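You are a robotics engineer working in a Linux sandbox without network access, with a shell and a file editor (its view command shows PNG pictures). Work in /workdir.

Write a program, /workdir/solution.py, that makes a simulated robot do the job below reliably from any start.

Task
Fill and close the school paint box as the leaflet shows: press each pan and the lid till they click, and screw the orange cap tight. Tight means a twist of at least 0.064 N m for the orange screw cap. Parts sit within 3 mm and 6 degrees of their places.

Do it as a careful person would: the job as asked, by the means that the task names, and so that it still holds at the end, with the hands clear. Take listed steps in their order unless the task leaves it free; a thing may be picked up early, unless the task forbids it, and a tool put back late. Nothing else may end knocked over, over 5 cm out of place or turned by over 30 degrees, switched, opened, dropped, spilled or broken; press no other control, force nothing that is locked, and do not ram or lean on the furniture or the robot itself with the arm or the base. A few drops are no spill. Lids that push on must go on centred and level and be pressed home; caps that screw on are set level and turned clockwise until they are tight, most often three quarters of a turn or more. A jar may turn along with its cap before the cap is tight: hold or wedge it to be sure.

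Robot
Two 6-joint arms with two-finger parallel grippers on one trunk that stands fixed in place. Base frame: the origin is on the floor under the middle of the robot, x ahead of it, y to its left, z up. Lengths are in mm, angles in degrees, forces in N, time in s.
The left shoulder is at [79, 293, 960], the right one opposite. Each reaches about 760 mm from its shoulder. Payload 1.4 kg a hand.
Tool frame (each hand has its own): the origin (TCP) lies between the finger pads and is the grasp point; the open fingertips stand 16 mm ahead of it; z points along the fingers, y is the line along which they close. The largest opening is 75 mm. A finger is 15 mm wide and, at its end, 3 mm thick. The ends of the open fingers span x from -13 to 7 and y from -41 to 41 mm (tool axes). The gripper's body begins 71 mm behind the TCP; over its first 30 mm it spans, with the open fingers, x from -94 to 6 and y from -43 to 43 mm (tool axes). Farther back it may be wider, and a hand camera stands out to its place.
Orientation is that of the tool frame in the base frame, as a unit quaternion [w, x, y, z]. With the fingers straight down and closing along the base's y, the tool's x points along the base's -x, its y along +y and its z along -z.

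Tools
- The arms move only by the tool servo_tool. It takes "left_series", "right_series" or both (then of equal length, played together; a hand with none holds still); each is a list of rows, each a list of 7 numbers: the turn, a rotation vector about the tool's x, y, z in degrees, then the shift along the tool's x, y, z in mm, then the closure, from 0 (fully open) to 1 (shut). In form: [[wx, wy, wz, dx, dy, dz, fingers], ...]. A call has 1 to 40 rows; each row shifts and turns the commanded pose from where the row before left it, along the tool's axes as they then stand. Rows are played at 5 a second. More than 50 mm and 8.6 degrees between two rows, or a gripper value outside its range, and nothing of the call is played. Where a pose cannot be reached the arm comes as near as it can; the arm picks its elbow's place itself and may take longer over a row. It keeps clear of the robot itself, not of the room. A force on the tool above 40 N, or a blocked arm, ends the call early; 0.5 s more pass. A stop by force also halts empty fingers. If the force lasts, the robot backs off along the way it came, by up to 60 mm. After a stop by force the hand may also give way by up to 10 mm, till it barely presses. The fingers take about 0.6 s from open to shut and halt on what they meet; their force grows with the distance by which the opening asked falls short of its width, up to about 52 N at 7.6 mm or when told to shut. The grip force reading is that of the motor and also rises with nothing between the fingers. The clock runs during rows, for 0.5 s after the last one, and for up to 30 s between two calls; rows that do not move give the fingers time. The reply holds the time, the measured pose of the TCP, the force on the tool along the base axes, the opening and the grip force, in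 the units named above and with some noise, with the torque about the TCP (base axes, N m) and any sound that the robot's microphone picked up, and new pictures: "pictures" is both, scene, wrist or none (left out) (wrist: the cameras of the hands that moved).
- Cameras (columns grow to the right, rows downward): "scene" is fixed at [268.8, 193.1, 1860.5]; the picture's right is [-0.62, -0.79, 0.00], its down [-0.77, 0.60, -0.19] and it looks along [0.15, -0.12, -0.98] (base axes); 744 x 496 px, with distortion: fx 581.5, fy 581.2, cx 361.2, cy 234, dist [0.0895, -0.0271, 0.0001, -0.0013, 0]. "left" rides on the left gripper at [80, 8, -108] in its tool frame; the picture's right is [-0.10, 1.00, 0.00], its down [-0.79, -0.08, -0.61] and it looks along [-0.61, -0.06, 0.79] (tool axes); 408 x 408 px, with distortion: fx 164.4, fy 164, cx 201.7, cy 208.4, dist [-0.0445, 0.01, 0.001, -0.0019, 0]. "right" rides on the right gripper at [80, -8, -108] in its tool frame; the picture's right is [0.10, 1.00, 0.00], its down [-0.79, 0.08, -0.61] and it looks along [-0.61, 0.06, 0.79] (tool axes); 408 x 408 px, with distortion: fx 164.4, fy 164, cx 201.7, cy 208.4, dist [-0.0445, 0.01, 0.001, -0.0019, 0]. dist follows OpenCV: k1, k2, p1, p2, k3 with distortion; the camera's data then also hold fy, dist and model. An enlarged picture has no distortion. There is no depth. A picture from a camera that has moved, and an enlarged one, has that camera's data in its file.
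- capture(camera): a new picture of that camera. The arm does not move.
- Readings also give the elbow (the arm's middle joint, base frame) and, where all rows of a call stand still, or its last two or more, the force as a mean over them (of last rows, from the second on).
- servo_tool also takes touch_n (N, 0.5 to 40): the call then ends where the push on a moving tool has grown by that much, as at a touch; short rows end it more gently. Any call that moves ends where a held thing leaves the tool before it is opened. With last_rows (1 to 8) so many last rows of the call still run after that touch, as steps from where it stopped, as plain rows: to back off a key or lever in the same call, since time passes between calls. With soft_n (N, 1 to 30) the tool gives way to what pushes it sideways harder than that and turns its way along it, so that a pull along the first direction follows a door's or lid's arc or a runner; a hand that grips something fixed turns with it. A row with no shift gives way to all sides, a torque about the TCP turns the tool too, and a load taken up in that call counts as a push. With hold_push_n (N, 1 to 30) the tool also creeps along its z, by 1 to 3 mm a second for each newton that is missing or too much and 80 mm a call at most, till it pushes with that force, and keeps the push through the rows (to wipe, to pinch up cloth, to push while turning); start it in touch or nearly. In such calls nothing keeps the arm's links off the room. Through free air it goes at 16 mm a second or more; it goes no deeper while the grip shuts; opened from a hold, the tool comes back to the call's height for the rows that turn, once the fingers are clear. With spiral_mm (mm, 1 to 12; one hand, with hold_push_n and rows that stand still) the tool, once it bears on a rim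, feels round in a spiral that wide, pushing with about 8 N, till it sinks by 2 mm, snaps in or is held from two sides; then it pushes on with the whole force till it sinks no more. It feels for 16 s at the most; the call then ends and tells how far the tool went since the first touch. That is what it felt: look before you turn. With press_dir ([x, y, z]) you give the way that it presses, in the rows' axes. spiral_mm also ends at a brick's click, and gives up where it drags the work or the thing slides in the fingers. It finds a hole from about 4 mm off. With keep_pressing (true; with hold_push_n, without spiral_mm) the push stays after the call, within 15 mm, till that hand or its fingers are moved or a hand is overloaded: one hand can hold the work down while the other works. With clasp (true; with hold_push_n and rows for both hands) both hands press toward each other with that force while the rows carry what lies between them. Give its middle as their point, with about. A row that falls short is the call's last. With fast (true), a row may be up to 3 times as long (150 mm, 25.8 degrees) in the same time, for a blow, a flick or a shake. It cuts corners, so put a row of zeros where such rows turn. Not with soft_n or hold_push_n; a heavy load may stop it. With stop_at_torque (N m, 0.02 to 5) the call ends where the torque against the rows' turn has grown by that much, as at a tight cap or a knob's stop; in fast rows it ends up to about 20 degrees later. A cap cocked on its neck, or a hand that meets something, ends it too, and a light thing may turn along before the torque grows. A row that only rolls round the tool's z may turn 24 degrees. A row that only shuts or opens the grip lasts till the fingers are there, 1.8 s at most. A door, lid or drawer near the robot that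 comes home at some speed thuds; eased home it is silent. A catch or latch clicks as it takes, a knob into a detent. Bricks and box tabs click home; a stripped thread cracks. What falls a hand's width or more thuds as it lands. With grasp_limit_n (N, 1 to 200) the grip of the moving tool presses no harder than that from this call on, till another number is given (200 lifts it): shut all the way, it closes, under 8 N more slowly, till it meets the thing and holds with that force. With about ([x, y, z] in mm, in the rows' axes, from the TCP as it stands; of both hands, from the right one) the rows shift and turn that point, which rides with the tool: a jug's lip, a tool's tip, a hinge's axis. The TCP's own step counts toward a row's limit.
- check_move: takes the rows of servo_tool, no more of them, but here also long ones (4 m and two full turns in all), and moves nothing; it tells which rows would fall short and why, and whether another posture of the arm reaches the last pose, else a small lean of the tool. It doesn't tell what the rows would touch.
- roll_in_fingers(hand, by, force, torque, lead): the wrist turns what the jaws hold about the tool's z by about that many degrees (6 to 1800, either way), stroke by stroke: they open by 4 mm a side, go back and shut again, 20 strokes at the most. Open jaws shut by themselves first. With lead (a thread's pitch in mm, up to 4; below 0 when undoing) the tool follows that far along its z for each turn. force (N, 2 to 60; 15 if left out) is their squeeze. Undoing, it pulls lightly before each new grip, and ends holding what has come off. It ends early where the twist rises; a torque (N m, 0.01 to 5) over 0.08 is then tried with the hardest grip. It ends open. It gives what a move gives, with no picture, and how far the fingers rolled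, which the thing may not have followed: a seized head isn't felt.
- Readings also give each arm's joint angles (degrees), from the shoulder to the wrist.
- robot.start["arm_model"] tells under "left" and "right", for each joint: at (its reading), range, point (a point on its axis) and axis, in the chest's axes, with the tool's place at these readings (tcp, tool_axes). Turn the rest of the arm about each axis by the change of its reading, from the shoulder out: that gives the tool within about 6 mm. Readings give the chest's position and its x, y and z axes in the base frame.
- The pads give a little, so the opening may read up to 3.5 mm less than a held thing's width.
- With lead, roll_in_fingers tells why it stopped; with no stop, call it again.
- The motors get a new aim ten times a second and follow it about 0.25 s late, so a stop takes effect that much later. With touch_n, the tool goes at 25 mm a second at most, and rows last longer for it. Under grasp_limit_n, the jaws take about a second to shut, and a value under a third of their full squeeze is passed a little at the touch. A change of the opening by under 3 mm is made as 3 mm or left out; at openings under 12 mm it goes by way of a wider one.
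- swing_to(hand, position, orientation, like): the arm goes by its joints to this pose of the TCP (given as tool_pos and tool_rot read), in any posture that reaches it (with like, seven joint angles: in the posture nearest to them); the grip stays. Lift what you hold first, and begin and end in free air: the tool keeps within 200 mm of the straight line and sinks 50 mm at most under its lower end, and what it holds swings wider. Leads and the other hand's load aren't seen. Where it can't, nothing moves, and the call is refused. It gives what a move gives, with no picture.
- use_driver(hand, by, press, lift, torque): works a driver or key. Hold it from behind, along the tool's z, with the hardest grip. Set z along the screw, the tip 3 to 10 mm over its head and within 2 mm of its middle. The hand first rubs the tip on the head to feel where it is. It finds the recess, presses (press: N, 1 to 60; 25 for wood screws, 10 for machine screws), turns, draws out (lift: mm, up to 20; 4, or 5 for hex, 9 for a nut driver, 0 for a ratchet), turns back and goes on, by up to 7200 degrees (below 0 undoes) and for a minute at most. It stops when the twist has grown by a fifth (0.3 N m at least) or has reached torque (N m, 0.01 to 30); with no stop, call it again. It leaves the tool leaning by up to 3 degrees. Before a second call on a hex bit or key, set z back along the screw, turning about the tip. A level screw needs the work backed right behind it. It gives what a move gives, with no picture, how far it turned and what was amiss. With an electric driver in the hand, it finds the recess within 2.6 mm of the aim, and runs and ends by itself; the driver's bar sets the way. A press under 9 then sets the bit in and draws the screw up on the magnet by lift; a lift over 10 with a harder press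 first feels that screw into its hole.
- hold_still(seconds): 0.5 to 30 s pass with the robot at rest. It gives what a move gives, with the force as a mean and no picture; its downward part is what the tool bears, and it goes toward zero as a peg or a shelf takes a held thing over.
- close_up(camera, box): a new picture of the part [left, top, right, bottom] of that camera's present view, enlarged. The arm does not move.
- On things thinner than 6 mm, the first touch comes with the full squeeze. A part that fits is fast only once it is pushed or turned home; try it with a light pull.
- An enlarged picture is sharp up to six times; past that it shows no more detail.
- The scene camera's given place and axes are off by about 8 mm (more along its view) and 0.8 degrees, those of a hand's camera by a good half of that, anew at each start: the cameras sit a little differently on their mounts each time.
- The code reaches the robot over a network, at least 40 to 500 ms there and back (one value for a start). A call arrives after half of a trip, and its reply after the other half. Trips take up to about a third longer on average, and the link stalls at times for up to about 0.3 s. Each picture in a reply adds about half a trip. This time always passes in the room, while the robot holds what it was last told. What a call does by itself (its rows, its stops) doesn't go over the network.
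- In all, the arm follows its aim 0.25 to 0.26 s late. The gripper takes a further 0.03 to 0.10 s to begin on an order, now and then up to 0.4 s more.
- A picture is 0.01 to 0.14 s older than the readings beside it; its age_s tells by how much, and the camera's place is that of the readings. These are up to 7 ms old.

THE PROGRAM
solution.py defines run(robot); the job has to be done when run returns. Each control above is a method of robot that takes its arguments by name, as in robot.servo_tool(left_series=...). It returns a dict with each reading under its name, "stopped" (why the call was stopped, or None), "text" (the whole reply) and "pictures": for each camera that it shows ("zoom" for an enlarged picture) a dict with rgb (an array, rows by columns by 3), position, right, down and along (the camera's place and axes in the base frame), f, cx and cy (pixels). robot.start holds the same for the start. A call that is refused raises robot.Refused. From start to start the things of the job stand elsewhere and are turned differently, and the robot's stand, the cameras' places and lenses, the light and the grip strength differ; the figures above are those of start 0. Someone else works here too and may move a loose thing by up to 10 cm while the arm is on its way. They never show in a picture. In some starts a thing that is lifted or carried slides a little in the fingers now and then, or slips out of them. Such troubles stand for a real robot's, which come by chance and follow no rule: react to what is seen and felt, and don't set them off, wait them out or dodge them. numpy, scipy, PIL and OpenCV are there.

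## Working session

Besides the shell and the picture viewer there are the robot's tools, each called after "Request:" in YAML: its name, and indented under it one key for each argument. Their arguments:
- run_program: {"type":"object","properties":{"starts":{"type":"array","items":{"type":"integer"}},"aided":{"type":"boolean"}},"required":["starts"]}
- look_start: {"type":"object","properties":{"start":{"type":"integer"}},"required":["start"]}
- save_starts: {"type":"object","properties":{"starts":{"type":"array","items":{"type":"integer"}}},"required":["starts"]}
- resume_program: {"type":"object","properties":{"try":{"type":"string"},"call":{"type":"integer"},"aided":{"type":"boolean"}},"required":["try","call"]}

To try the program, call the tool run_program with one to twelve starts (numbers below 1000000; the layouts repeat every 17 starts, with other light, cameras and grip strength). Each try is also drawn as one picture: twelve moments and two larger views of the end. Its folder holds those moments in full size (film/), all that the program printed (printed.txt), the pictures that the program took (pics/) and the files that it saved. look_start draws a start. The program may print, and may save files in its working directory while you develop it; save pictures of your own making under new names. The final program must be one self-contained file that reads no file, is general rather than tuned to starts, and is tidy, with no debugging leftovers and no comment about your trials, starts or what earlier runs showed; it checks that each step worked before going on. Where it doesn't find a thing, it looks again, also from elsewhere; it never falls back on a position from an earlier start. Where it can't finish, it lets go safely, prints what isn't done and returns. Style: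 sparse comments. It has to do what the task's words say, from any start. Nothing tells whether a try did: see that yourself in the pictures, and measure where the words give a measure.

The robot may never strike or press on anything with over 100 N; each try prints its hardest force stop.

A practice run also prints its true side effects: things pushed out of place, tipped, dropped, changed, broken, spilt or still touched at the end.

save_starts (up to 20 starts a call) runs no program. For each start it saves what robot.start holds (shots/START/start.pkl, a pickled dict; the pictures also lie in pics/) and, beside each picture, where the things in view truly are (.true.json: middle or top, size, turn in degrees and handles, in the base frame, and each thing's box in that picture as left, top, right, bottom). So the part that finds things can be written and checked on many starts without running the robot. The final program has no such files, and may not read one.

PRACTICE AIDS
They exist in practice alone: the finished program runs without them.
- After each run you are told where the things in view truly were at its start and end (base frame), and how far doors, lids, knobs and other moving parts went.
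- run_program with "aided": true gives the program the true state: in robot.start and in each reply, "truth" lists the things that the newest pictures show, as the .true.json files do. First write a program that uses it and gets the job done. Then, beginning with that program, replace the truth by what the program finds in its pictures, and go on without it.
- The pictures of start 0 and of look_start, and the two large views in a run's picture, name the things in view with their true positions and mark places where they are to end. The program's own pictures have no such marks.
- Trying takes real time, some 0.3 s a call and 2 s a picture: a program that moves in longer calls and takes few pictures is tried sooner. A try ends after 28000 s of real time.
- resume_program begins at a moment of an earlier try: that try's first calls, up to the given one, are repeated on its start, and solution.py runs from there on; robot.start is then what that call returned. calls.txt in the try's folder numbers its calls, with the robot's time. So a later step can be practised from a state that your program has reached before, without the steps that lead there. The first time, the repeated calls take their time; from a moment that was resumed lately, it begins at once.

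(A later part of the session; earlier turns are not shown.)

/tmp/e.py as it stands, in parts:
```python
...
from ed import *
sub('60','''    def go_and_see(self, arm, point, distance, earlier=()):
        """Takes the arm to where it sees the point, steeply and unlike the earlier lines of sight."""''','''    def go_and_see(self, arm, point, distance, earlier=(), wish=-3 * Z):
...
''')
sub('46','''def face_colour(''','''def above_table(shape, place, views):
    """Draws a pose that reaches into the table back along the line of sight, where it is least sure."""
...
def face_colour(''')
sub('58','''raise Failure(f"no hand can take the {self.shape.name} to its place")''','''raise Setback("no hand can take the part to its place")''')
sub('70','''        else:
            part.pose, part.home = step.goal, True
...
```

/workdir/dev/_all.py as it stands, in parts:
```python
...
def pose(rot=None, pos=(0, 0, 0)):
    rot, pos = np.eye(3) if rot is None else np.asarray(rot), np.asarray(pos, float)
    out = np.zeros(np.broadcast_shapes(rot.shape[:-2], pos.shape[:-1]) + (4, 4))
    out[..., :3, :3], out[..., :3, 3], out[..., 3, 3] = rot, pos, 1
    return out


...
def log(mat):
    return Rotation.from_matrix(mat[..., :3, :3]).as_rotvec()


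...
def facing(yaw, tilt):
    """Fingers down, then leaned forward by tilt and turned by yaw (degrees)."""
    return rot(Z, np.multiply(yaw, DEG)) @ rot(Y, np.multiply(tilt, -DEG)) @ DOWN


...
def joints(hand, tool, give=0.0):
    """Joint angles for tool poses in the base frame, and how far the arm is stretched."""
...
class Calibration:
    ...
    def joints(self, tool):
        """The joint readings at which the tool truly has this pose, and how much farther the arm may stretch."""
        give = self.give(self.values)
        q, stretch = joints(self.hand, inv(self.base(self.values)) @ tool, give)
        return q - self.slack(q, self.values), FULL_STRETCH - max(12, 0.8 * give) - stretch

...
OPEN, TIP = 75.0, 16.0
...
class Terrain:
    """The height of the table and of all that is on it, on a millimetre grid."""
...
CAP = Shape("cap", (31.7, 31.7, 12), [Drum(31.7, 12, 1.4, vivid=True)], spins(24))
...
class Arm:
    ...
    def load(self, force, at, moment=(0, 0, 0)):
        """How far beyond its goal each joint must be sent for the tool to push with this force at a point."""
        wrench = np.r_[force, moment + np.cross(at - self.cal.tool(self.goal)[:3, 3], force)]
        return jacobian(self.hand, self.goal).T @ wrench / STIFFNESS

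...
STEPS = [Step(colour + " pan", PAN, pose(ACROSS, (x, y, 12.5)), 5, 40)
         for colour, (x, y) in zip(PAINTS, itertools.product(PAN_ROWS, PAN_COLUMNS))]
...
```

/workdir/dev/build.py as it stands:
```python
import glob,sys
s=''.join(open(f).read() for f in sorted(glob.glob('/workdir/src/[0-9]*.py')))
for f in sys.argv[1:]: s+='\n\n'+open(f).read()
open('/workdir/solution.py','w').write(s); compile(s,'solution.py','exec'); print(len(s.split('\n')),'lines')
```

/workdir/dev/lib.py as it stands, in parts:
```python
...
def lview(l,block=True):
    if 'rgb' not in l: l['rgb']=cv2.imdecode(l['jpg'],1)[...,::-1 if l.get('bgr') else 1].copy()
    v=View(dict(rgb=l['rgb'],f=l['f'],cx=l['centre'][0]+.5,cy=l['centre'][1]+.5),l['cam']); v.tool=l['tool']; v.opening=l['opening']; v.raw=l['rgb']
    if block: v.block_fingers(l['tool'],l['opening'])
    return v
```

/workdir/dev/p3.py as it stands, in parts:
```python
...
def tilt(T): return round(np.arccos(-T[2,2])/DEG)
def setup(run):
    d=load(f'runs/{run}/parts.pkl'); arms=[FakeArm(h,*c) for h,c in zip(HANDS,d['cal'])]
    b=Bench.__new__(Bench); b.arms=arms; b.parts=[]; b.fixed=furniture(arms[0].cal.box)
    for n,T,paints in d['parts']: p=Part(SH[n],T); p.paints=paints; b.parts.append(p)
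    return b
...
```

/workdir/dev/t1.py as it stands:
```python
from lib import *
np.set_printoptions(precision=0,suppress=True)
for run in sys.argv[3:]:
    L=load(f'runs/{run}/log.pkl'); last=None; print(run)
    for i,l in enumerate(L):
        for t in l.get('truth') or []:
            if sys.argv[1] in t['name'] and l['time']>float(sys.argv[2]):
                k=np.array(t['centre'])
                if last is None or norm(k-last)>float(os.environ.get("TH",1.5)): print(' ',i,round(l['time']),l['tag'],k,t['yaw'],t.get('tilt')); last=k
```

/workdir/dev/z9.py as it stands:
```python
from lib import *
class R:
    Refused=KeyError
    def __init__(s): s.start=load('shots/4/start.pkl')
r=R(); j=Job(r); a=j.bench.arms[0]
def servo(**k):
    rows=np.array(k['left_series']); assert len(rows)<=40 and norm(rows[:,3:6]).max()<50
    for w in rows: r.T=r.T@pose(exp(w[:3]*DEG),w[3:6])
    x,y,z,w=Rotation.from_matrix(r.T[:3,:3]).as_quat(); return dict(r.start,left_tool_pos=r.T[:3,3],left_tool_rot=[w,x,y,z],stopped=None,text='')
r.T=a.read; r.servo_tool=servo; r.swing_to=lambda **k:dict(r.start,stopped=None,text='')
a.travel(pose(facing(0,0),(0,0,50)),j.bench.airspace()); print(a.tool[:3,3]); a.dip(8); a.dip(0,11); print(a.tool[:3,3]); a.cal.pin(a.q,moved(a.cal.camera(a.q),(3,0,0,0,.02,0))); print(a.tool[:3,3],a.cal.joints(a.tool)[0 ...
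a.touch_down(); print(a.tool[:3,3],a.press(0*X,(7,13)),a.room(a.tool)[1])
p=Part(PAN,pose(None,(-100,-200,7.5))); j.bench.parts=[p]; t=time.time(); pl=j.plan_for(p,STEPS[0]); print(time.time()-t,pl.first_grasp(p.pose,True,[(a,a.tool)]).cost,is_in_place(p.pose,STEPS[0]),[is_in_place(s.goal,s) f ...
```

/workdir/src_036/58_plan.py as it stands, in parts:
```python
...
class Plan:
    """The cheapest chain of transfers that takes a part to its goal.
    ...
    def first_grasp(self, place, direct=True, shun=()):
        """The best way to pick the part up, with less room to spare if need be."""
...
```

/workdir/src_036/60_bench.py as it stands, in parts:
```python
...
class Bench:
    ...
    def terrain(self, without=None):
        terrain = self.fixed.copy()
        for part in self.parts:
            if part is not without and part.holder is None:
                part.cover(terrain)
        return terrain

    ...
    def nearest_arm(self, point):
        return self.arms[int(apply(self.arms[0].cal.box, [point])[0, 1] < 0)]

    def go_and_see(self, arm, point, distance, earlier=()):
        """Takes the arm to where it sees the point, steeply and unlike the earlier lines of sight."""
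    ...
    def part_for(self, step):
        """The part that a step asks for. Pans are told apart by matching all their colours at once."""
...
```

```bash
cd /workdir; sed -i "s/sub('60'/sub('src\/60_bench.py'/; s/sub('46'/sub('src\/46_spot.py'/; s/sub('58'/sub('src\/58_plan.py'/; s/sub('70'/sub('src\/70_job.py'/" /tmp/e.py; python /tmp/e.py; cat > dev/d5.py <<'E'
from p3 import *
seen={}
for r in sorted(glob.glob('runs/03[016]*/parts.pkl')+glob.glob('runs/02[78]*/parts.pkl'),reverse=True):
    run=r.split('/')[1]; lay=int(run.split('start')[1])%17
    if lay in seen: continue
    seen[lay]=1
    b=setup(run); b.surveyed=True; out=f'{lay:2d} {b.arms[0].cal.box[:2,3].round()} '
    for a in b.arms: a.asked=OPEN; a.goal=a.cal.joints(pose(facing(0,10),(0,-88,70)))[0]; a.parked=True; a.travel=lambda *x,**k:None
    for k,s in enumerate(STEPS[:-1]):
        p=b.part_for(s); p.pose,p.home=s.goal,True
        if k in (12,14,15,16):
            a=b.nearest_arm(p.spot); out+=f'| {s.name[:3]} {a.hand[0]} {b.go_and_see(a,p.spot,200,wish=7*(X-Z))*10}'; a.parked=True
    print(out)
# cap
b=setup('036_start177'); L=load('runs/036_start177/log.pkl'); p=b.part_for(STEPS[13]); vs=[lview(L[i]) for i in (62,63)]
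p.pose=above_table(CAP,p.pose,vs); print(p.spot)
plan=Plan(b.arms,b.terrain(p),CAP,STEPS[13].goal,Terrain()); k=plan.first_grasp(p.pose,False); print(k.cost,k.arm.hand,tilt(k.place@k.grasp))
E
python dev/d5.py
```

```text
15 [422. -10.] | wat r [ 6.8  0.  -7.4]| bru l [ 6.8  0.  -7.4]| era r [ 6.8  0.  -7.4]| dab r [ 6.8  0.  -7.4]
14 [591.  25.] | wat r [ 7.7  0.  -6.4]| bru l [ 6.8  0.  -7.4]| era r [ 6.8  0.  -7.4]| dab r [ 7.7  0.  -6.4]
13 [542. -60.] | wat r [ 7.7  0.  -6.4]| bru r [ 6.8  0.  -7.4]| era r [ 6.8  0.  -7.4]| dab r [ 6.8  0.  -7.4]
12 [575.  98.] | wat l [ 7.4 -2.  -6.4]| bru l [ 6.8  0.  -7.4]| era l [ 7.7  0.  -6.4]| dab l [ 7.7  0.  -6.4]
11 [569. 112.] | wat l [ 7.4 -2.  -6.4]| bru l [ 6.8  0.  -7.4]| era l [ 7.7  0.  -6.4]| dab l [ 7.7  0.  -6.4]
 9 [529. -11.] | wat r [ 6.8  0.  -7.4]| bru l [ 6.8  0.  -7.4]| era r [ 6.8  0.  -7.4]| dab r [ 6.8  0.  -7.4]
 7 [514.  98.] | wat l [ 7.7  0.  -6.4]| bru l [ 6.8  0.  -7.4]| era l [ 6.8  0.  -7.4]| dab l [ 7.7  0.  -6.4]
 6 [573.  63.] | wat r [ 7.7  0.  -6.4]| bru l [ 6.8  0.  -7.4]| era r [ 7.7  0.  -6.4]| dab r [ 7.7  0.  -6.4]
 3 [575.  -4.] | wat r [ 7.7  0.  -6.4]| bru l [ 7.7  0.  -6.4]| era r [ 6.8  0.  -7.4]| dab r [ 6.8  0.  -7.4]
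 2 [554.  64.] | wat r [ 7.7  0.  -6.4]| bru l [ 7.7  0.  -6.4]| era r [ 7.7  0.  -6.4]| dab r [ 7.7  0.  -6.4]
 1 [515. 147.] | wat l [ 7.7  0.  -6.4]| bru l [ 6.8  0.  -7.4]| era l [ 6.8  0.  -7.4]| dab l [ 6.8  0.  -7.4]
 0 [567.  82.] | wat r [ 7.7  0.  -6.4]| bru l [ 6.8  0.  -7.4]| era r [ 7.7  0.  -6.4]| dab r [ 7.7  0.  -6.4]
 4 [485. -11.] | wat r [ 6.8  0.  -7.4]| bru l [ 6.8  0.  -7.4]| era r [ 6.8  0.  -7.4]| dab r [ 6.8  0.  -7.4]
16 [469.  78.] | wat r [ 7.7  0.  -6.4]| bru l [ 6.8  0.  -7.4]| era r [ 6.8  0.  -7.4]| dab r [ 6.8  0.  -7.4]
10 [515. 148.] | wat l [ 7.7  0.  -6.4]| bru l [ 6.8  0.  -7.4]| era l [ 6.8  0.  -7.4]| dab l [ 6.8  0.  -7.4]
 8 [528.  39.] | wat r [ 7.7  0.  -6.4]| bru l [ 6.8  0.  -7.4]| era r [ 6.8  0.  -7.4]| dab r [ 6.8  0.  -7.4]
 5 [408.  91.] | wat l [ 6.8  0.  -7.4]| bru l [ 6.8  0.  -7.4]| era l [ 6.8  0.  -7.4]| dab l [ 6.8  0.  -7.4]
[130.7 -29.9   2.1]
9.867301940370364 left 41
```

```bash
cd /workdir; for r in runs/036*; do echo "## $r $(tail -1 $r/trace.txt | cut -c1-12)"; grep '\*\*' $r/trace.txt | cut -c1-150; done
```

```text
## runs/036_start170 [2174|499]  
[521|137] **  inserted red pan False [-175.5  -93.2   -4.6   -0.1    0.3   -0.6]
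[688|175] **  poke pink pan
[734|183] **  inserted purple pan False [ -57.4 -352.8   -4.4   -0.5    0.2   20.8]
[1243|297] ** SETBACK grey pan something is in the way transfer advance persist
[1251|298] ** SETBACK grey pan something is in the way transfer advance persist
[1262|299] ** SETBACK grey pan something is in the way transfer advance persist
[1274|300] ** SETBACK grey pan something is in the way transfer advance persist
[1863|419] ** SETBACK brush the part may not be in its place transfer advance persist
[2068|475] **   !! left ['follow', 'slide', 'take'] ['stops so far: 5', 'stopped in row 5 (left hand): the held thing left the tool; the commanded pos
[2068|475] ** SETBACK lid stopped in row 5 (left hand): the held thing left the tool;  follow slide take
[2108|483] **   !! left ['follow', 'slide', 'take'] ['stops so far: 5', 'stopped in row 9 (left hand): the held thing left the tool; the commanded pos
[2108|483] ** SETBACK lid stopped in row 9 (left hand): the held thing left the tool;  follow slide take
## runs/036_start171 [1853|515]  
[940|254] **  poke green pan
[1099|296] **  poke grey pan
[1257|345] **   !! left ['grip', 'turn_cap', 'tighten'] ['stopped in row 1 (left hand): the held thing left the tool; the commanded pose is now the me
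[1741|473] **  inserted dabber False [-117.5  517.2   -9.2  -27.3   24.4   94.6]
## runs/036_start172 [2112|590]  
[314|89] **  poke white pan
[802|246] **  inserted purple pan False [-179.1 -245.7   -4.3   -0.     0.2   61.4]
## runs/036_start173 [1923|439]  
[508|119] **  poke yellow pan
[646|154] **   !! right ['grip', 'let_go', 'release'] ["right hand out of reach, approached as far as the arm can: row 1 (row 1: the arm can't take th
[846|205] **  poke blue pan
[1028|246] **   !! right ['grip', 'let_go', 'release'] ["right hand out of reach, approached as far as the arm can: row 1 (row 1: the arm can't take t
## runs/036_start176 [2614|605]  
[730|185] **  poke pink pan
[850|210] **  poke purple pan
[868|211] ** SETBACK purple pan the part does not click advance persist fit_in
[946|243] **  poke purple pan
[963|244] ** SETBACK purple pan the part does not click advance persist fit_in
[1096|280] **  poke purple pan
[1099|280] **   !! left ['follow', 'travel', 'poke'] ['stops so far: 14', 'stopped in row 5 (left hand): the held thing left the tool; the commanded p
[1372|344] **  poke green pan
## runs/036_start177 [255|69]   i
## runs/036_start179 [1738|407]  
[314|79] ** SETBACK white pan the part is not where it was take transfer advance
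[515|132] **  poke orange pan
[637|163] **   !! right ['grip', 'let_go', 'release'] ["right hand out of reach, approached as far as the arm can: row 1 (row 1: the arm can't take th
[738|189] **   !! right ['grip', 'let_go', 'release'] ["right hand out of reach, approached as far as the arm can: row 1 (row 1: the arm can't take th
## runs/036_start181 [2020|482]  
[444|111] **  poke yellow pan
[916|221] **  poke purple pan
[1395|341] ** SETBACK water well something holds the arm up bring insert transfer
## runs/036_start182 [2270|485]  
[829|190] **  poke purple pan
[1452|324] ** SETBACK water well the part is not where it was take transfer advance
[1877|391] **   !! right ['grip', 'turn_cap', 'tighten'] ['stops so far: 5', 'stopped in row 1 (right hand): the held thing left the tool; the command
## runs/036_start183 [2300|498]  
[562|145] **  inserted white pan False [-183.4 -367.4   -3.9   -0.5    0.4  -65.1]
[836|203] ** replan
[975|229] **  poke pink pan
[1200|279] **  poke teal pan
[1282|296] **  poke green pan
## runs/036_start184 [1979|491]  
[720|197] **   !! right ['grip', 'let_go', 'release'] ["right hand out of reach, approached as far as the arm can: row 1 (row 1: the arm can't take th
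[761|208] **   !! right ['grip', 'let_go', 'release'] ["right hand out of reach, approached as far as the arm can: row 1 (row 1: the arm can't take th
[863|232] **  poke blue pan
[1228|314] **  poke grey pan
[1365|348] ** SETBACK water well the part may not be in its place transfer advance persist
[1975|491] **   !! left ['grip', 'let_go', 'release'] ["left hand out of reach, approached as far as the arm can: row 1 (row 1: the arm can't take tha
## runs/036_start185 [1403|374]  
[523|147] ** SETBACK purple pan the part is not where it was take transfer advance
```

```bash
cd /workdir; f(){ awk "/===== $2/,/===== $3/" runs/036_start$1/trace.txt | grep -v 'box [lr] \|slid' | cut -c1-150; }; echo; f 170 grey black | head -50; echo; f 170 lid xxx | head -50; python dev/t1.py grey 1200 036_start170
```

```text
[1213|291] ===== grey pan cpu 58 [189, 183]
[1213|291] plan left at [-182.5 -247.    -1.1] w 32.0 tilt 45 cost 9.0 g [11.7  0.  10.9] askew 0 margin 40
[1217|292]    track find<take 0.81 84 [-0.6  1.8  1.8 -0.2  0.1 -0.3] open 46.2
[1222|293]    track find<take 0.61 84 [-1.4  1.   1.3  1.5  5.6  0.4] open 46.2
[1225|294]    track find<take 0.54 84 [-5.9  1.4  1.6  0.4  1.   2.8] open 46.2
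[1230|295]    track find<take 0.58 84 [-6.3 -0.2  1.5  0.1 -0.1 -2.2] open 46.2
[1233|296]    hold take 0.77 48 1 [-0.  -0.2 -2.6 -0.1  0.4 -0. ] open 31.4
[1233|296]  taken 31.4 paint []
[1233|296]  bring put_down [-129.    49.    35.1] tilt 22 up [0.4 0.  0.9]
[1239|297]    hold bring 0.69 46 2 [-0.4 -0.1  0.5 -0.2 -0.2  0.4] open 31.4
[1243|297] ** SETBACK grey pan something is in the way transfer advance persist
[1244|297]  bring put_down [-129.   -41.    35.2] tilt 23 up [0.4 0.  0.9]
[1248|298]    hold bring 0.75 46 3 [-0.  -0.1  0.  -0.1  0.   0.1] open 31.4
[1251|298] ** SETBACK grey pan something is in the way transfer advance persist
[1253|298]  bring put_down [-129.   -89.    35.2] tilt 23 up [0.4 0.  0.9]
[1259|299]    hold bring 0.63 46 4 [-0.1 -0.   0.1 -0.  -0.   0. ] open 31.4
[1262|299] ** SETBACK grey pan something is in the way transfer advance persist
[1264|299]  bring put_down [-129.  -137.    34.1] tilt 30 up [0.3 0.  1. ]
[1271|300]    hold bring 0.73 46 4 [-0.   0.2 -0.1 -0.  -0.   0. ] open 31.2
[1274|300] ** SETBACK grey pan something is in the way transfer advance persist
[1276|300]  bring put_down [-69.  151.   36.1] tilt 15 up [0.5 0.  0.9]
[1280|301]    hold bring 0.81 46 4 [-0.  0.  0. -0.  0. -0.] open 31.2
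[1284|301]   let_go 48.0 [-2.8  0.1  2.4] [-5.  5.  0.] at [-69.7 151.1  28.4] yaw -119 w 31.2
[1290|301]  look_again pan [-69.2 152.   12.1]
[1294|303]   identify [-69.2 152.    6. ] ('pan', 0.92, array([-74.7, 148. ,   9.2]), 0)
[1294|303] plan left at [-74.7 148.    9.2] w 22.0 tilt 23 cost 4.6 g [ 0.   4.4 17. ] askew 0 margin 58
[1297|304]    track find<take 0.9 76 [-0.3 -1.1 -0.8  0.8  0.3  0.1] open 35.9
[1302|305]    track find<take 0.91 76 [ 0.9 -0.2 -0.8 -0.4  0.3 -0.2] open 35.9
[1306|306]    track find<take 0.88 76 [ 1.1  0.8 -0.8 -0.3  0.2  0. ] open 35.9
[1309|307]    track find<take 0.87 76 [ 0.7 -1.  -0.8 -0.  -0.  -0. ] open 35.9
[1313|308]    hold take 0.9 32 1 [-0.5 -0.1 -0.2  0.  -0.3 -0.1] open 20.9
[1313|308]  taken 20.9 paint [47. 50. 55.]
[1313|308]  bring insert [-14.  -16.   41.5] tilt 22 up [0. 0. 1.]
[1317|309]    hold bring 0.95 32 2 [ 0.  -0.   0.1  0.   0.1 -0. ] open 20.9
[1321|311]    hold offset 0.92 32 3 [ 0.  -0.   0.  -0.   0.1  0. ] open 20.9
[1321|312]   offset line_up [-1.2  0.4  1.7  0.2 -0.  -0. ] F [1.3 0.3 0.1]
[1325|313]    hold offset 0.95 32 4 [ 0.  0. -0. -0.  0.  0.] open 20.9
[1325|314]   offset line_up [ 0.7 -0.7  1.9 -0.1 -0.5 -0. ] F [0.5 0.5 0.3]
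[1328|315]    hold offset 0.91 32 4 [ 0. -0.  0. -0.  0.  0.] open 20.9
[1328|316]   offset line_up [-0.9  0.1  0.3  0.2  0.2 -0. ] F [ 0.4 -0.2  1. ]
[1332|317]    hold offset 0.92 32 4 [ 0.  0. -0. -0.  0.  0.] open 20.9
[1332|318]   offset line_up [ 0.4 -0.9 -0.8 -0.1 -0.2 -0. ] F [-0.7 -0.1  0.6]
[1338|319]    hold offset 0.95 32 4 [-0.  0.  0. -0.  0.  0.] open 20.9
[1338|320]   offset feel_in [-3.2 -0.2 -4.4 -0.1  0.7 -0.1] F [ 1.3 -0.3  2.4]
[1342|321]    hold offset 0.87 22 4 [ 0.  0. -0.  0.  0.  0.] open 20.9
[1342|322]   offset feel_in [-0.3 -0.1 -1.3 -0.1  0.6 -0.3] F [-0.6  1.   1.2]
[1345|322]   !! left ['follow', 'press', 'insert'] ['heard: snap', 'stops so far: 5']
[1345|322]   pressed clicks 11 [-0.4  1.  13.5] [-1. 14. -1.]
[1345|322]   let_go 25.5 [-0.4  1.  13.5] [-1. 14. -1.] at [-19.9 -15.4  25.8] yaw 0 w 20.9
[1352|322]  inserted grey pan True [0. 0. 0. 0. 0. 0.]

[2040|471] ===== lid cpu 90 [212, 203]
[2040|471] plan left at [ 41.4 282.4  19.6] w 60.0 tilt 22 cost 1.6 g [-4.4  0.  37.8] askew 0 margin 10
[2049|472]    track find<take 0.62 277 [-0.   0.5 -1.3 -0.3 -0.2 -0.1] open 75.0
[2054|473]    track find<take 0.49 257 [ 1.8 -1.3 -0.4 -0.2  0.2 -0.1] open 75.0
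[2060|474]    track find<take 0.57 243 [ 0.2  1.  -0.6  0.1 -0.   0. ] open 75.0
[2064|475]    track find<take 0.56 246 [ 0.3  0.8 -0.6 -0.   0.1  0.1] open 75.0
[2068|475]   let_go 20 [-1.2 -0.3  0.3] [-3.  0.  3.] at [ 34.4 281.3 103.1] yaw 0 w 0.0
[2072|475]  look_again lid [ 38.8 281.3  64. ]
[2072|475]  scan 1 ['lid']
[2082|479] plan left at [ 31.8 280.6  17.9] w 60.0 tilt 22 cost 4.3 g [-4.4  0.  37.8] askew 0 margin 19
[2088|480]    track find<take 0.6 278 [ 0.5 -0.1  0.   0.1 -0.1  0. ] open 74.9
[2093|481]    track find<take 0.57 259 [-0.1 -1.   0.9 -0.1  0.3  0.1] open 74.9
[2098|482]    track find<take 0.5 243 [-0.8  0.9  0.8  0.   0.   0.1] open 74.7
[2103|483]    track find<take 0.54 243 [-0.5  0.5  1.2 -0.2  0.2  0.1] open 74.7
[2108|483]   let_go 20 [-0.6  0.5 -0.2] [-1. -3.  1.] at [ 14.2 280.4 121.2] yaw 0 w 0.0
[2113|483]  look_again lid [ 19.8 280.5  83.3]
[2113|483]  scan 1 ['lid']
[2122|487] plan left at [ 21.8 278.1  18. ] w 60.0 tilt 22 cost 7.3 g [-4.4  0.  37.8] askew 0 margin 30
[2128|488]    track find<take 0.27 214 [ 1.8  5.1  1.  -0.9 -4.8 -1.7] open 75.0
[2128|489]    track find<take 0.34 243 [ 0.6 21.7  0.1  2.4 -1.2 -0.7] open 75.0
[2132|490]    track find<take 0.55 264 [11.3  6.3  0.4 -2.4  1.1  1.1] open 75.0
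[2136|491]    track find<take 0.57 247 [-0.3 -1.2  0.5 -0.1  0.2 -0.1] open 75.0
[2138|492]    track find<take 0.52 245 [-0.1 -0.2  0.6 -0.  -0.1 -0. ] open 75.0
[2143|493]    hold take 0.62 230 1 [-0.1 -0.  -0.3 -0.1  0.2  0.1] open 59.5
[2143|493]  taken 59.5 paint []
[2143|493]  bring insert [ 0.   0.  90.5] tilt 22 up [0. 0. 1.]
[2148|494]    hold bring 0.55 230 2 [ 0.1 -0.  -0.  -0.  -0.1  0. ] open 59.5
[2159|496]    hold offset 0.49 230 3 [-0.  0. -0. -0.  0.  0.] open 59.5
[2159|497]   offset line_up [-0.4 -0.4 -1.6 -0.2  0.1  0.2] F [ 0.2 -0.3 -1.3]
[2163|498]    hold offset 0.48 217 4 [-0. -0. -0. -0. -0. -0.] open 59.5
[2163|499]   offset feel_in [ 0.4 -0.1 -0.3 -0.1  0.1  0.2] F [0.5 0.5 0.2]
[2168|499]   !! left ['follow', 'press', 'insert'] ['heard: snap', 'stops so far: 5']
[2168|499]   pressed clicks 13 [-3.4  1.6 16.7] [-49. -48.  -5.]
[2168|499]   let_go 70.0 [-3.4  1.6 16.7] [-49. -48.  -5.] at [-8.6  0.2 58. ] yaw 0 w 59.5
[2174|499]  inserted lid True [0. 0. 0. 0. 0. 0.]
036_start170
  290 1202 check_hold<offset [ 393. -156.  751.] 162.0 90
  296 1233 check_hold<take [ 393. -153.  778.] 117.0 90
  297 1239 check_hold<bring [445. 138. 777.] 60.0 30
  298 1248 check_hold<bring [447.  50. 780.] 46.0 29
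  299 1259 check_hold<bring [446.   3. 780.] -119.0 30
  300 1271 check_hold<bring [445. -44. 777.] 31.0 22
  301 1280 check_hold<bring [505. 240. 782.] 61.0 37
  302 1291 views_of<inspect [502. 238. 759.] 68.0 0
  308 1313 check_hold<take [499. 239. 782.] 68.0 1
  309 1317 check_hold<bring [562.  75. 793.] 90.0 0
  311 1321 check_hold<offset [563.  74. 770.] 90.0 0
  313 1325 check_hold<offset [561.  76. 770.] 90.0 0
  315 1328 check_hold<offset [563.  75. 771.] 90.0 1
  317 1332 check_hold<offset [561.  76. 773.] 90.0 0
  319 1338 check_hold<offset [565.  75. 768.] 91.0 1
  321 1342 check_hold<offset [562.  75. 765.] 91.0 1
```

```bash
cd /workdir; f(){ awk "/===== $2/,/===== $3/" runs/036_start$1/trace.txt | grep -v 'box [lr] \|slid\| hold ' | cut -c1-150; }; echo; f 176 purple blue; python dev/t1.py purple 700 036_start176
```

```text
[745|186] ===== purple pan cpu 44 [184, 177]
[745|186] plan right at [  -3.6 -307.3    6.5] w 22.0 tilt 15 cost 11.9 g [ 0.   3.  14.5] askew 0 margin 31
[754|187]    track find<take 0.99 76 [ 0.7 -1.6  1.2  0.3  0.3 -0.1] open 36.0
[758|188]    track find<take 0.97 76 [-0.1  0.1  1.1  0.1 -0.1  0. ] open 36.0
[763|189]    track find<take 0.88 76 [-0.8  0.5  1.   0.1 -0.3  0.2] open 36.0
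[768|190]    track find<take 0.86 76 [-1.   1.2  1.2  0.  -0.   0.1] open 36.0
[771|191]  taken 21.0 paint [33. 21. 47.]
[771|191]  bring put_down [-129.  -107.    33.5] tilt 8 up [0.  0.1 1. ]
[781|192]   let_go 38.0 [0.2 0.5 5.5] [-11.   2.   3.] at [-129.8 -106.    22.1] yaw 15 w 21.0
[786|192]  look_again pan [-129.7 -105.9    9.5]
[794|194]   identify [-129.7 -105.9    6. ] ('pan', 0.89, array([-130.8, -106.2,    7.9]), 0)
[794|194] plan left at [-130.8 -106.2    7.9] w 22.0 tilt 37 cost 6.9 g [-0.   7.  15.5] askew 0 margin 47
[804|195]    track find<take 0.93 76 [ 0.9 -0.9  0.4 -0.3  0.1 -0.1] open 36.0
[808|196]    track find<take 0.72 76 [ 0.9 -0.2  0.3  0.3 -0.4 -0.2] open 36.0
[811|197]    track find<take 0.6 76 [-0.3  0.1 -0.1 -0.1  0.1 -0. ] open 36.0
[815|198]  taken 21.0 paint [43. 29. 63.]
[815|198]  bring insert [ 42.  -44.   41.5] tilt 37 up [0. 0. 1.]
[823|202]   offset line_up [ 2.7  2.6  2.3 -0.2 -0.4  0.1] F [-1.1 -0.4  0.5]
[826|204]   offset line_up [1.2 2.8 2.8 0.1 0.1 0.1] F [ 1.2 -0.4  0.7]
[829|206]   offset line_up [ 0.9 -0.2 -0.3 -0.2 -0.3 -0. ] F [ 0.5 -0.4  0.7]
[833|208]   offset line_up [-0.3  0.2  0.3  0.   0.   0. ] F [-1.7  0.6  0.4]
[836|210]   offset feel_in [-0.2  0.2 -1.4  0.1  0.2  0.1] F [-3.2  2.1  0.5]
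[840|210]   !! left ['follow', 'press', 'insert'] ['stops so far: 3', 'stopped in row 4 (left hand): the arm was blocked; the commanded pose is now th
[842|210]   !! left ['follow', 'press', 'insert'] ['stops so far: 4', 'stopped in row 6 (left hand): the arm was blocked (hand on something outside); 
[844|210]   !! left ['follow', 'press', 'insert'] ['stops so far: 5', 'stopped in row 7 (left hand): the arm was blocked (hand on something outside); 
[844|210]   pressed clicks 5 [-8.2  3.4  2.5] [ 0. -2.  6.]
[844|210]   let_go 25.5 [-8.2  3.4  2.5] [ 0. -2.  6.] at [ 35.5 -46.2  27.9] yaw 0 w 21.0
[850|210]  inserted purple pan True [0. 0. 0. 0. 0. 0.]
[850|210] **  poke purple pan
[863|211]   !! left ['follow', 'press', 'poke'] ['stops so far: 6', 'stopped in row 3 (left hand): the arm was blocked; the commanded pose is now the 
[865|211]   !! left ['follow', 'press', 'poke'] ['stops so far: 7', 'stopped in row 7 (left hand): the arm was blocked; the commanded pose is now the 
[865|211]   pressed clicks 5 [-9.7  4.8  1.3] [-2. -6.  2.]
[868|211] ** SETBACK purple pan the part does not click advance persist fit_in
[869|211]  look_again pan [ 42.  -44.   12.5]
[879|217]    seat pan 3 0.14 78 [ 0.1  1.2  0.8 -0.1  0.1 -0.3]
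[879|217]    track views_of<look_in_box 0.53 56 [-1.7  0.3 -2.   3.7  4.5  6.8] open 74.5
[879|217]    track views_of<look_in_box 0.78 53 [ 7.3  2.1 -1.8  4.4  4.2  8.6] open 74.5
[879|217]    track views_of<look_in_box 0.78 53 [ 7.3  2.1 -1.8  4.4  4.3  8.6] open 74.5
[879|217]    track views_of<look_in_box 0.27 45 [-7.9  1.  -7.6  1.3 -7.1 -2.3] open 74.5
[879|217]    track views_of<look_in_box 0.25 54 [ 0.5 -1.8  0.   1.5 -0.6  0.3] open 74.5
[879|217]    track views_of<look_in_box 0.27 46 [-8.1  1.  -7.5  1.3 -7.1 -2.3] open 74.5
[879|217]    track views_of<look_in_box 0.41 63 [ -6.3  -8.4   5.6 -10.8  -2.    3.3] open 74.5
[879|217]    track views_of<look_in_box 0.44 59 [-5.9 -7.2  4.5 -3.2 -4.8  7.8] open 74.5
[879|217]    track views_of<look_in_box 0.35 50 [-5.9 -3.8  4.   8.  -3.3  6.4] open 74.5
[879|217]   in_box False [ 42.  -44.   12.5] [  0.   0. 100.]
[885|221]   identify [ 42. -44.  18.] ('pan', 0.88, array([ 66.7, -50.3,  18.2]), 3)
[885|221] plan left at [ 66.7 -50.3  18.2] w 22.0 tilt 48 cost 9.6 g [ 0.   8.1 14.5] askew 0 margin 25
[889|223]    track find<take 0.85 76 [ 0.1  0.1  0.1 -0.3 -0.4 -0.1] open 35.5
[893|224]    track find<take 0.64 76 [ 0.1 -0.4 -0.2  0.  -0.1  0. ] open 35.5
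[895|225]    track find<take 0.61 69 [ 0.4 -0.4 -0.5  0.2  0.   0.1] open 35.5
[896|226]    track find<take 0.7 68 [-0.2 -1.2  0.4 -0.  -0.1 -0. ] open 35.5
[900|227]  taken 20.8 paint [44. 27. 63.]
[900|227]  bring insert [ 42.  -44.   41.5] tilt 46 up [0. 0. 1.]
[908|231]   offset line_up [-1.3 -0.5 -6.   0.3  0.7 -0. ] F [ 0.1 -0.1  0.3]
[911|233]   offset line_up [-0.5 -0.8 -0.1 -0.1 -0.1 -0.1] F [-2.1  0.6 -0.5]
[915|235]   offset line_up [-0.1 -1.   0.7 -0.1 -0.1 -0. ] F [ 1.2 -1.3 -0.7]
[918|237]   offset line_up [ 0.1 -1.1  0.  -0.1 -0.2 -0. ] F [0.8 0.8 0.9]
[924|239]   offset feel_in [-3.5  0.  -1.   0.2  0.2  0.4] F [-2.2  0.2  1.6]
[928|241]   offset feel_in [-3.1  0.3 -1.1  0.3  0.6 -0.2] F [-6.6  3.1  2.8]
[932|243]   offset feel_in [-1.2 -0.1 -1.7  0.2  0.6 -0.5] F [0.4 0.1 0.4]
[936|243]   !! left ['follow', 'press', 'insert'] ['stops so far: 8', 'stopped in row 4 (left hand): the arm was blocked; the commanded pose is now th
[938|243]   !! left ['follow', 'press', 'insert'] ['stops so far: 9', 'stopped in row 7 (left hand): the arm was blocked (hand on something outside); 
[941|243]   !! left ['follow', 'press', 'insert'] ['stops so far: 10', 'stopped in row 8 (left hand): the arm was blocked (hand on something outside);
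[941|243]   pressed clicks 5 [-12.6   6.3  12.2] [-1. -9.  8.]
[941|243]   let_go 25.5 [-12.6   6.3  12.2] [-1. -9.  8.] at [ 35.2 -46.6  24.9] yaw 0 w 20.8
[946|243]  inserted purple pan True [0. 0. 0. 0. 0. 0.]
[946|243] **  poke purple pan
[958|244]   !! left ['follow', 'press', 'poke'] ['stops so far: 11', 'stopped in row 3 (left hand): the arm was blocked; the commanded pose is now the
[960|244]   !! left ['follow', 'press', 'poke'] ['stops so far: 12', 'stopped in row 7 (left hand): the arm was blocked; the commanded pose is now the
[960|244]   pressed clicks 5 [-8.5  4.3  0.4] [4. 2. 2.]
[963|244] ** SETBACK purple pan the part does not click advance persist fit_in
[964|244]  look_again pan [ 42.  -44.   12.5]
[974|250]    seat pan 3 0.08 86 [ 0.2  0.4  0.6 -0.   0.2  0.1]
[974|250]    track views_of<look_in_box 0.26 64 [-3.2 -8.4  1.9  0.   0.5 -2.6] open 75.0
[974|250]    track views_of<look_in_box 0.41 59 [ 9.   4.5  6.5  4.7 17.7 -1.7] open 75.0
[974|250]    track views_of<look_in_box 0.29 76 [  4.5  -7.1   4.8  -4.    2.6 -12.2] open 75.0
[974|250]    track views_of<look_in_box 0.36 72 [  5.4   2.8   5.8  14.1  -2.3 -10.5] open 75.0
[974|250]    track views_of<look_in_box 0.21 55 [-2.9  7.5  2.4 -0.1 -7.4  0.1] open 75.0
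[974|250]    track views_of<look_in_box 0.84 66 [  5.4   0.2   4.8  -0.7   0.6 -25.5] open 75.0
[974|250]    track views_of<look_in_box 0.32 19 [ 1.5  8.  -9.   1.3 -5.1 -3.7] open 75.0
[974|250]    track views_of<look_in_box 0.5 51 [  7.3  -3.1   2.6  -2.   -7.1 -18. ] open 75.0
[974|250]    track views_of<look_in_box 0.89 49 [  5.3  -0.4   4.    0.6   0.2 -25.3] open 75.0
[974|250]   in_box False [ 42.  -44.   12.5] [  0.   0. 100.]
[981|254]   identify [ 42. -44.  18.] ('pan', 0.87, array([ 47.4, -43.9,  17.1]), 1)
[981|254] plan right at [ 47.4 -43.9  17.1] w 32.0 tilt 52 cost 14.5 g [-15.5  -0.   11.1] askew 0 margin 24
[992|256]    track find<take 0.89 72 [-0.4 -0.4  0.7 -0.1 -0.8  0. ] open 46.0
[998|257]    track find<take 0.75 84 [ 3.   2.3 -1.7 -7.5  3.4 -3.3] open 46.0
[1003|258]    track find<take 0.77 84 [-1.6 -0.3  2.6 -4.3 -0.1 -7.7] open 46.0
[1008|259]    track find<take 0.59 80 [-10.7 -10.1  -1.   -5.8   4.7   5.1] open 46.0
[1011|260]  taken 31.0 paint [40. 28. 60.]
[1011|260]  bring put_down [-129.   -65.    32.9] tilt 52 up [-0.1 -0.   1. ]
[1020|261]   let_go 48.0 [-1.7 -1.2  3.4] [-5.  4. -4.] at [-140.1  -73.    23.2] yaw 30 w 31.0
[1026|261]  look_again pan [-132.8  -69.9    8.9]
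[1035|263]   identify [-132.8  -69.9    6. ] ('pan', 0.88, array([-123. ,  -62.9,    7.6]), 1)
[1035|263] plan left at [-123.   -62.9    7.6] w 22.0 tilt 37 cost 7.0 g [ 0.   7.  15.5] askew 0 margin 49
[1046|264]    track find<take 0.95 76 [-0.1 -1.   0.4  0.3 -0.1 -0.2] open 36.0
[1051|265]    track find<take 0.89 76 [-1.1 -0.4  0.2 -0.  -0.  -0.1] open 36.0
[1055|266]    track find<take 0.7 76 [ 1.6  0.2 -0.2 -0.4  0.2  0.3] open 36.0
[1056|267]    track find<take 0.7 76 [ 0.1  0.3 -0.1 -0.  -0.1  0.2] open 36.0
[1060|268]  taken 21.0 paint [46. 31. 64.]
[1060|268]  bring insert [ 42.  -44.   41.5] tilt 37 up [0. 0. 1.]
[1067|272]   offset line_up [ 0.9  0.5  0.3  0.1 -0.1  0.2] F [-0.4  0.3  0.4]
[1070|274]   offset line_up [-0.2 -0.6  0.8  0.1 -0.  -0.1] F [-0.3  0.5 -0.3]
[1074|276]   offset line_up [ 1.3 -2.3  2.9 -0.3 -0.3 -0.2] F [ 2.4 -1.3  0.2]
[1077|278]   offset line_up [-0.6 -0.7 -2.2  0.   0.2 -0.1] F [ 0.2 -0.3  0.4]
[1083|280]   offset feel_in [-0.2  0.1 -1.4 -0.1  0.1 -0.1] F [-0.5 -0.1  3. ]
[1088|280]   !! left ['follow', 'press', 'insert'] ['stops so far: 13', 'stopped in row 4 (left hand): the arm was blocked (hand on something outside)
[1090|280]   !! left ['follow', 'press', 'insert'] ['stops so far: 14', 'stopped in row 7 (left hand): the arm was blocked (hand on something outside)
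[1090|280]   pressed clicks 5 [-9.2  5.1  1.7] [ 2. -9.  3.]
[1090|280]   let_go 25.5 [-9.2  5.1  1.7] [ 2. -9.  3.] at [ 34.9 -44.5  27.7] yaw 0 w 21.0
[1096|280]  inserted purple pan True [0. 0. 0. 0. 0. 0.]
[1096|280] **  poke purple pan
[1099|280] **   !! left ['follow', 'travel', 'poke'] ['stops so far: 14', 'stopped in row 5 (left hand): the held thing left the tool; the commanded p
[1114|281]   !! left ['follow', 'press', 'poke'] ['heard: snap', 'stops so far: 15', 'stopped in row 4 (left hand): the arm was blocked (hand on somet
[1114|281]   pressed clicks 6 [-1.5  1.   0.3] [-3. -6. -1.]
[1117|281] ===== blue pan cpu 61 [189, 183]
036_start176
  176 701 check_hold<offset [ 572. -218.  759.] 55.0 0
  191 771 check_hold<take [ 570. -219.  785.] 56.0 0
  192 775 check_hold<bring [446. -16. 784.] 105.0 7
  193 790 views_of<inspect [445. -16. 759.] 105.0 0
  198 815 check_hold<take [443. -13. 782.] 105.0 0
  199 818 check_hold<bring [615.  48. 793.] 90.0 0
  201 823 check_hold<offset [616.  44. 769.] 90.0 0
  205 829 check_hold<offset [618.  46. 772.] 90.0 0
  209 836 check_hold<offset [619.  46. 765.] 90.0 1
  211 852 sight_box<poke [624.  42. 786.] 60.0 4
  212 872 sight_box<views_of [644.  40. 769.] 102.0 4
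  227 900 check_hold<take [641.  43. 789.] 102.0 2
  228 903 check_hold<bring [616.  46. 790.] 90.0 0
  230 908 check_hold<offset [620.  47. 777.] 90.0 1
  232 911 check_hold<offset [619.  47. 771.] 90.0 0
  238 924 check_hold<offset [619.  46. 765.] 90.0 0
  242 932 check_hold<offset [617.  46. 765.] 90.0 1
  244 949 sight_box<poke [622.  44. 782.] 61.0 14
  245 967 sight_box<views_of [624.  46. 768.] 64.0 0
  260 1011 check_hold<take [623.  44. 798.] 55.0 1
  261 1016 check_hold<bring [448.  28. 779.] 33.0 12
  262 1031 views_of<inspect [453.  27. 759.] 33.0 0
  268 1060 check_hold<take [449.  29. 783.] 33.0 1
  269 1062 check_hold<bring [617.  43. 793.] 89.0 0
  271 1067 check_hold<offset [618.  46. 771.] 90.0 0
  275 1074 check_hold<offset [618.  49. 768.] 90.0 0
  277 1077 check_hold<offset [619.  47. 774.] 90.0 1
  279 1083 check_hold<offset [619.  46. 765.] 90.0 0
  329 1323 find<take [617.  46. 764.] 89.0 0
```

```bash
cd /workdir; python dev/z9.py 2>&1 | tail -5; python dev/build.py dev/dbg.py
```

```text
[-19.27  10.32  46.44]
[-19.32  10.35  35.43]
[-18.49  10.35  33.85] [ 0.  0. -0.  0.  0.  0.]
[-18.67  10.45   3.82] None -5.139179928077283
0.4998514652252197 5.243429094223316 False [np.True_, np.True_, np.True_, np.True_, np.True_, np.True_, np.True_]
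2434 lines
```

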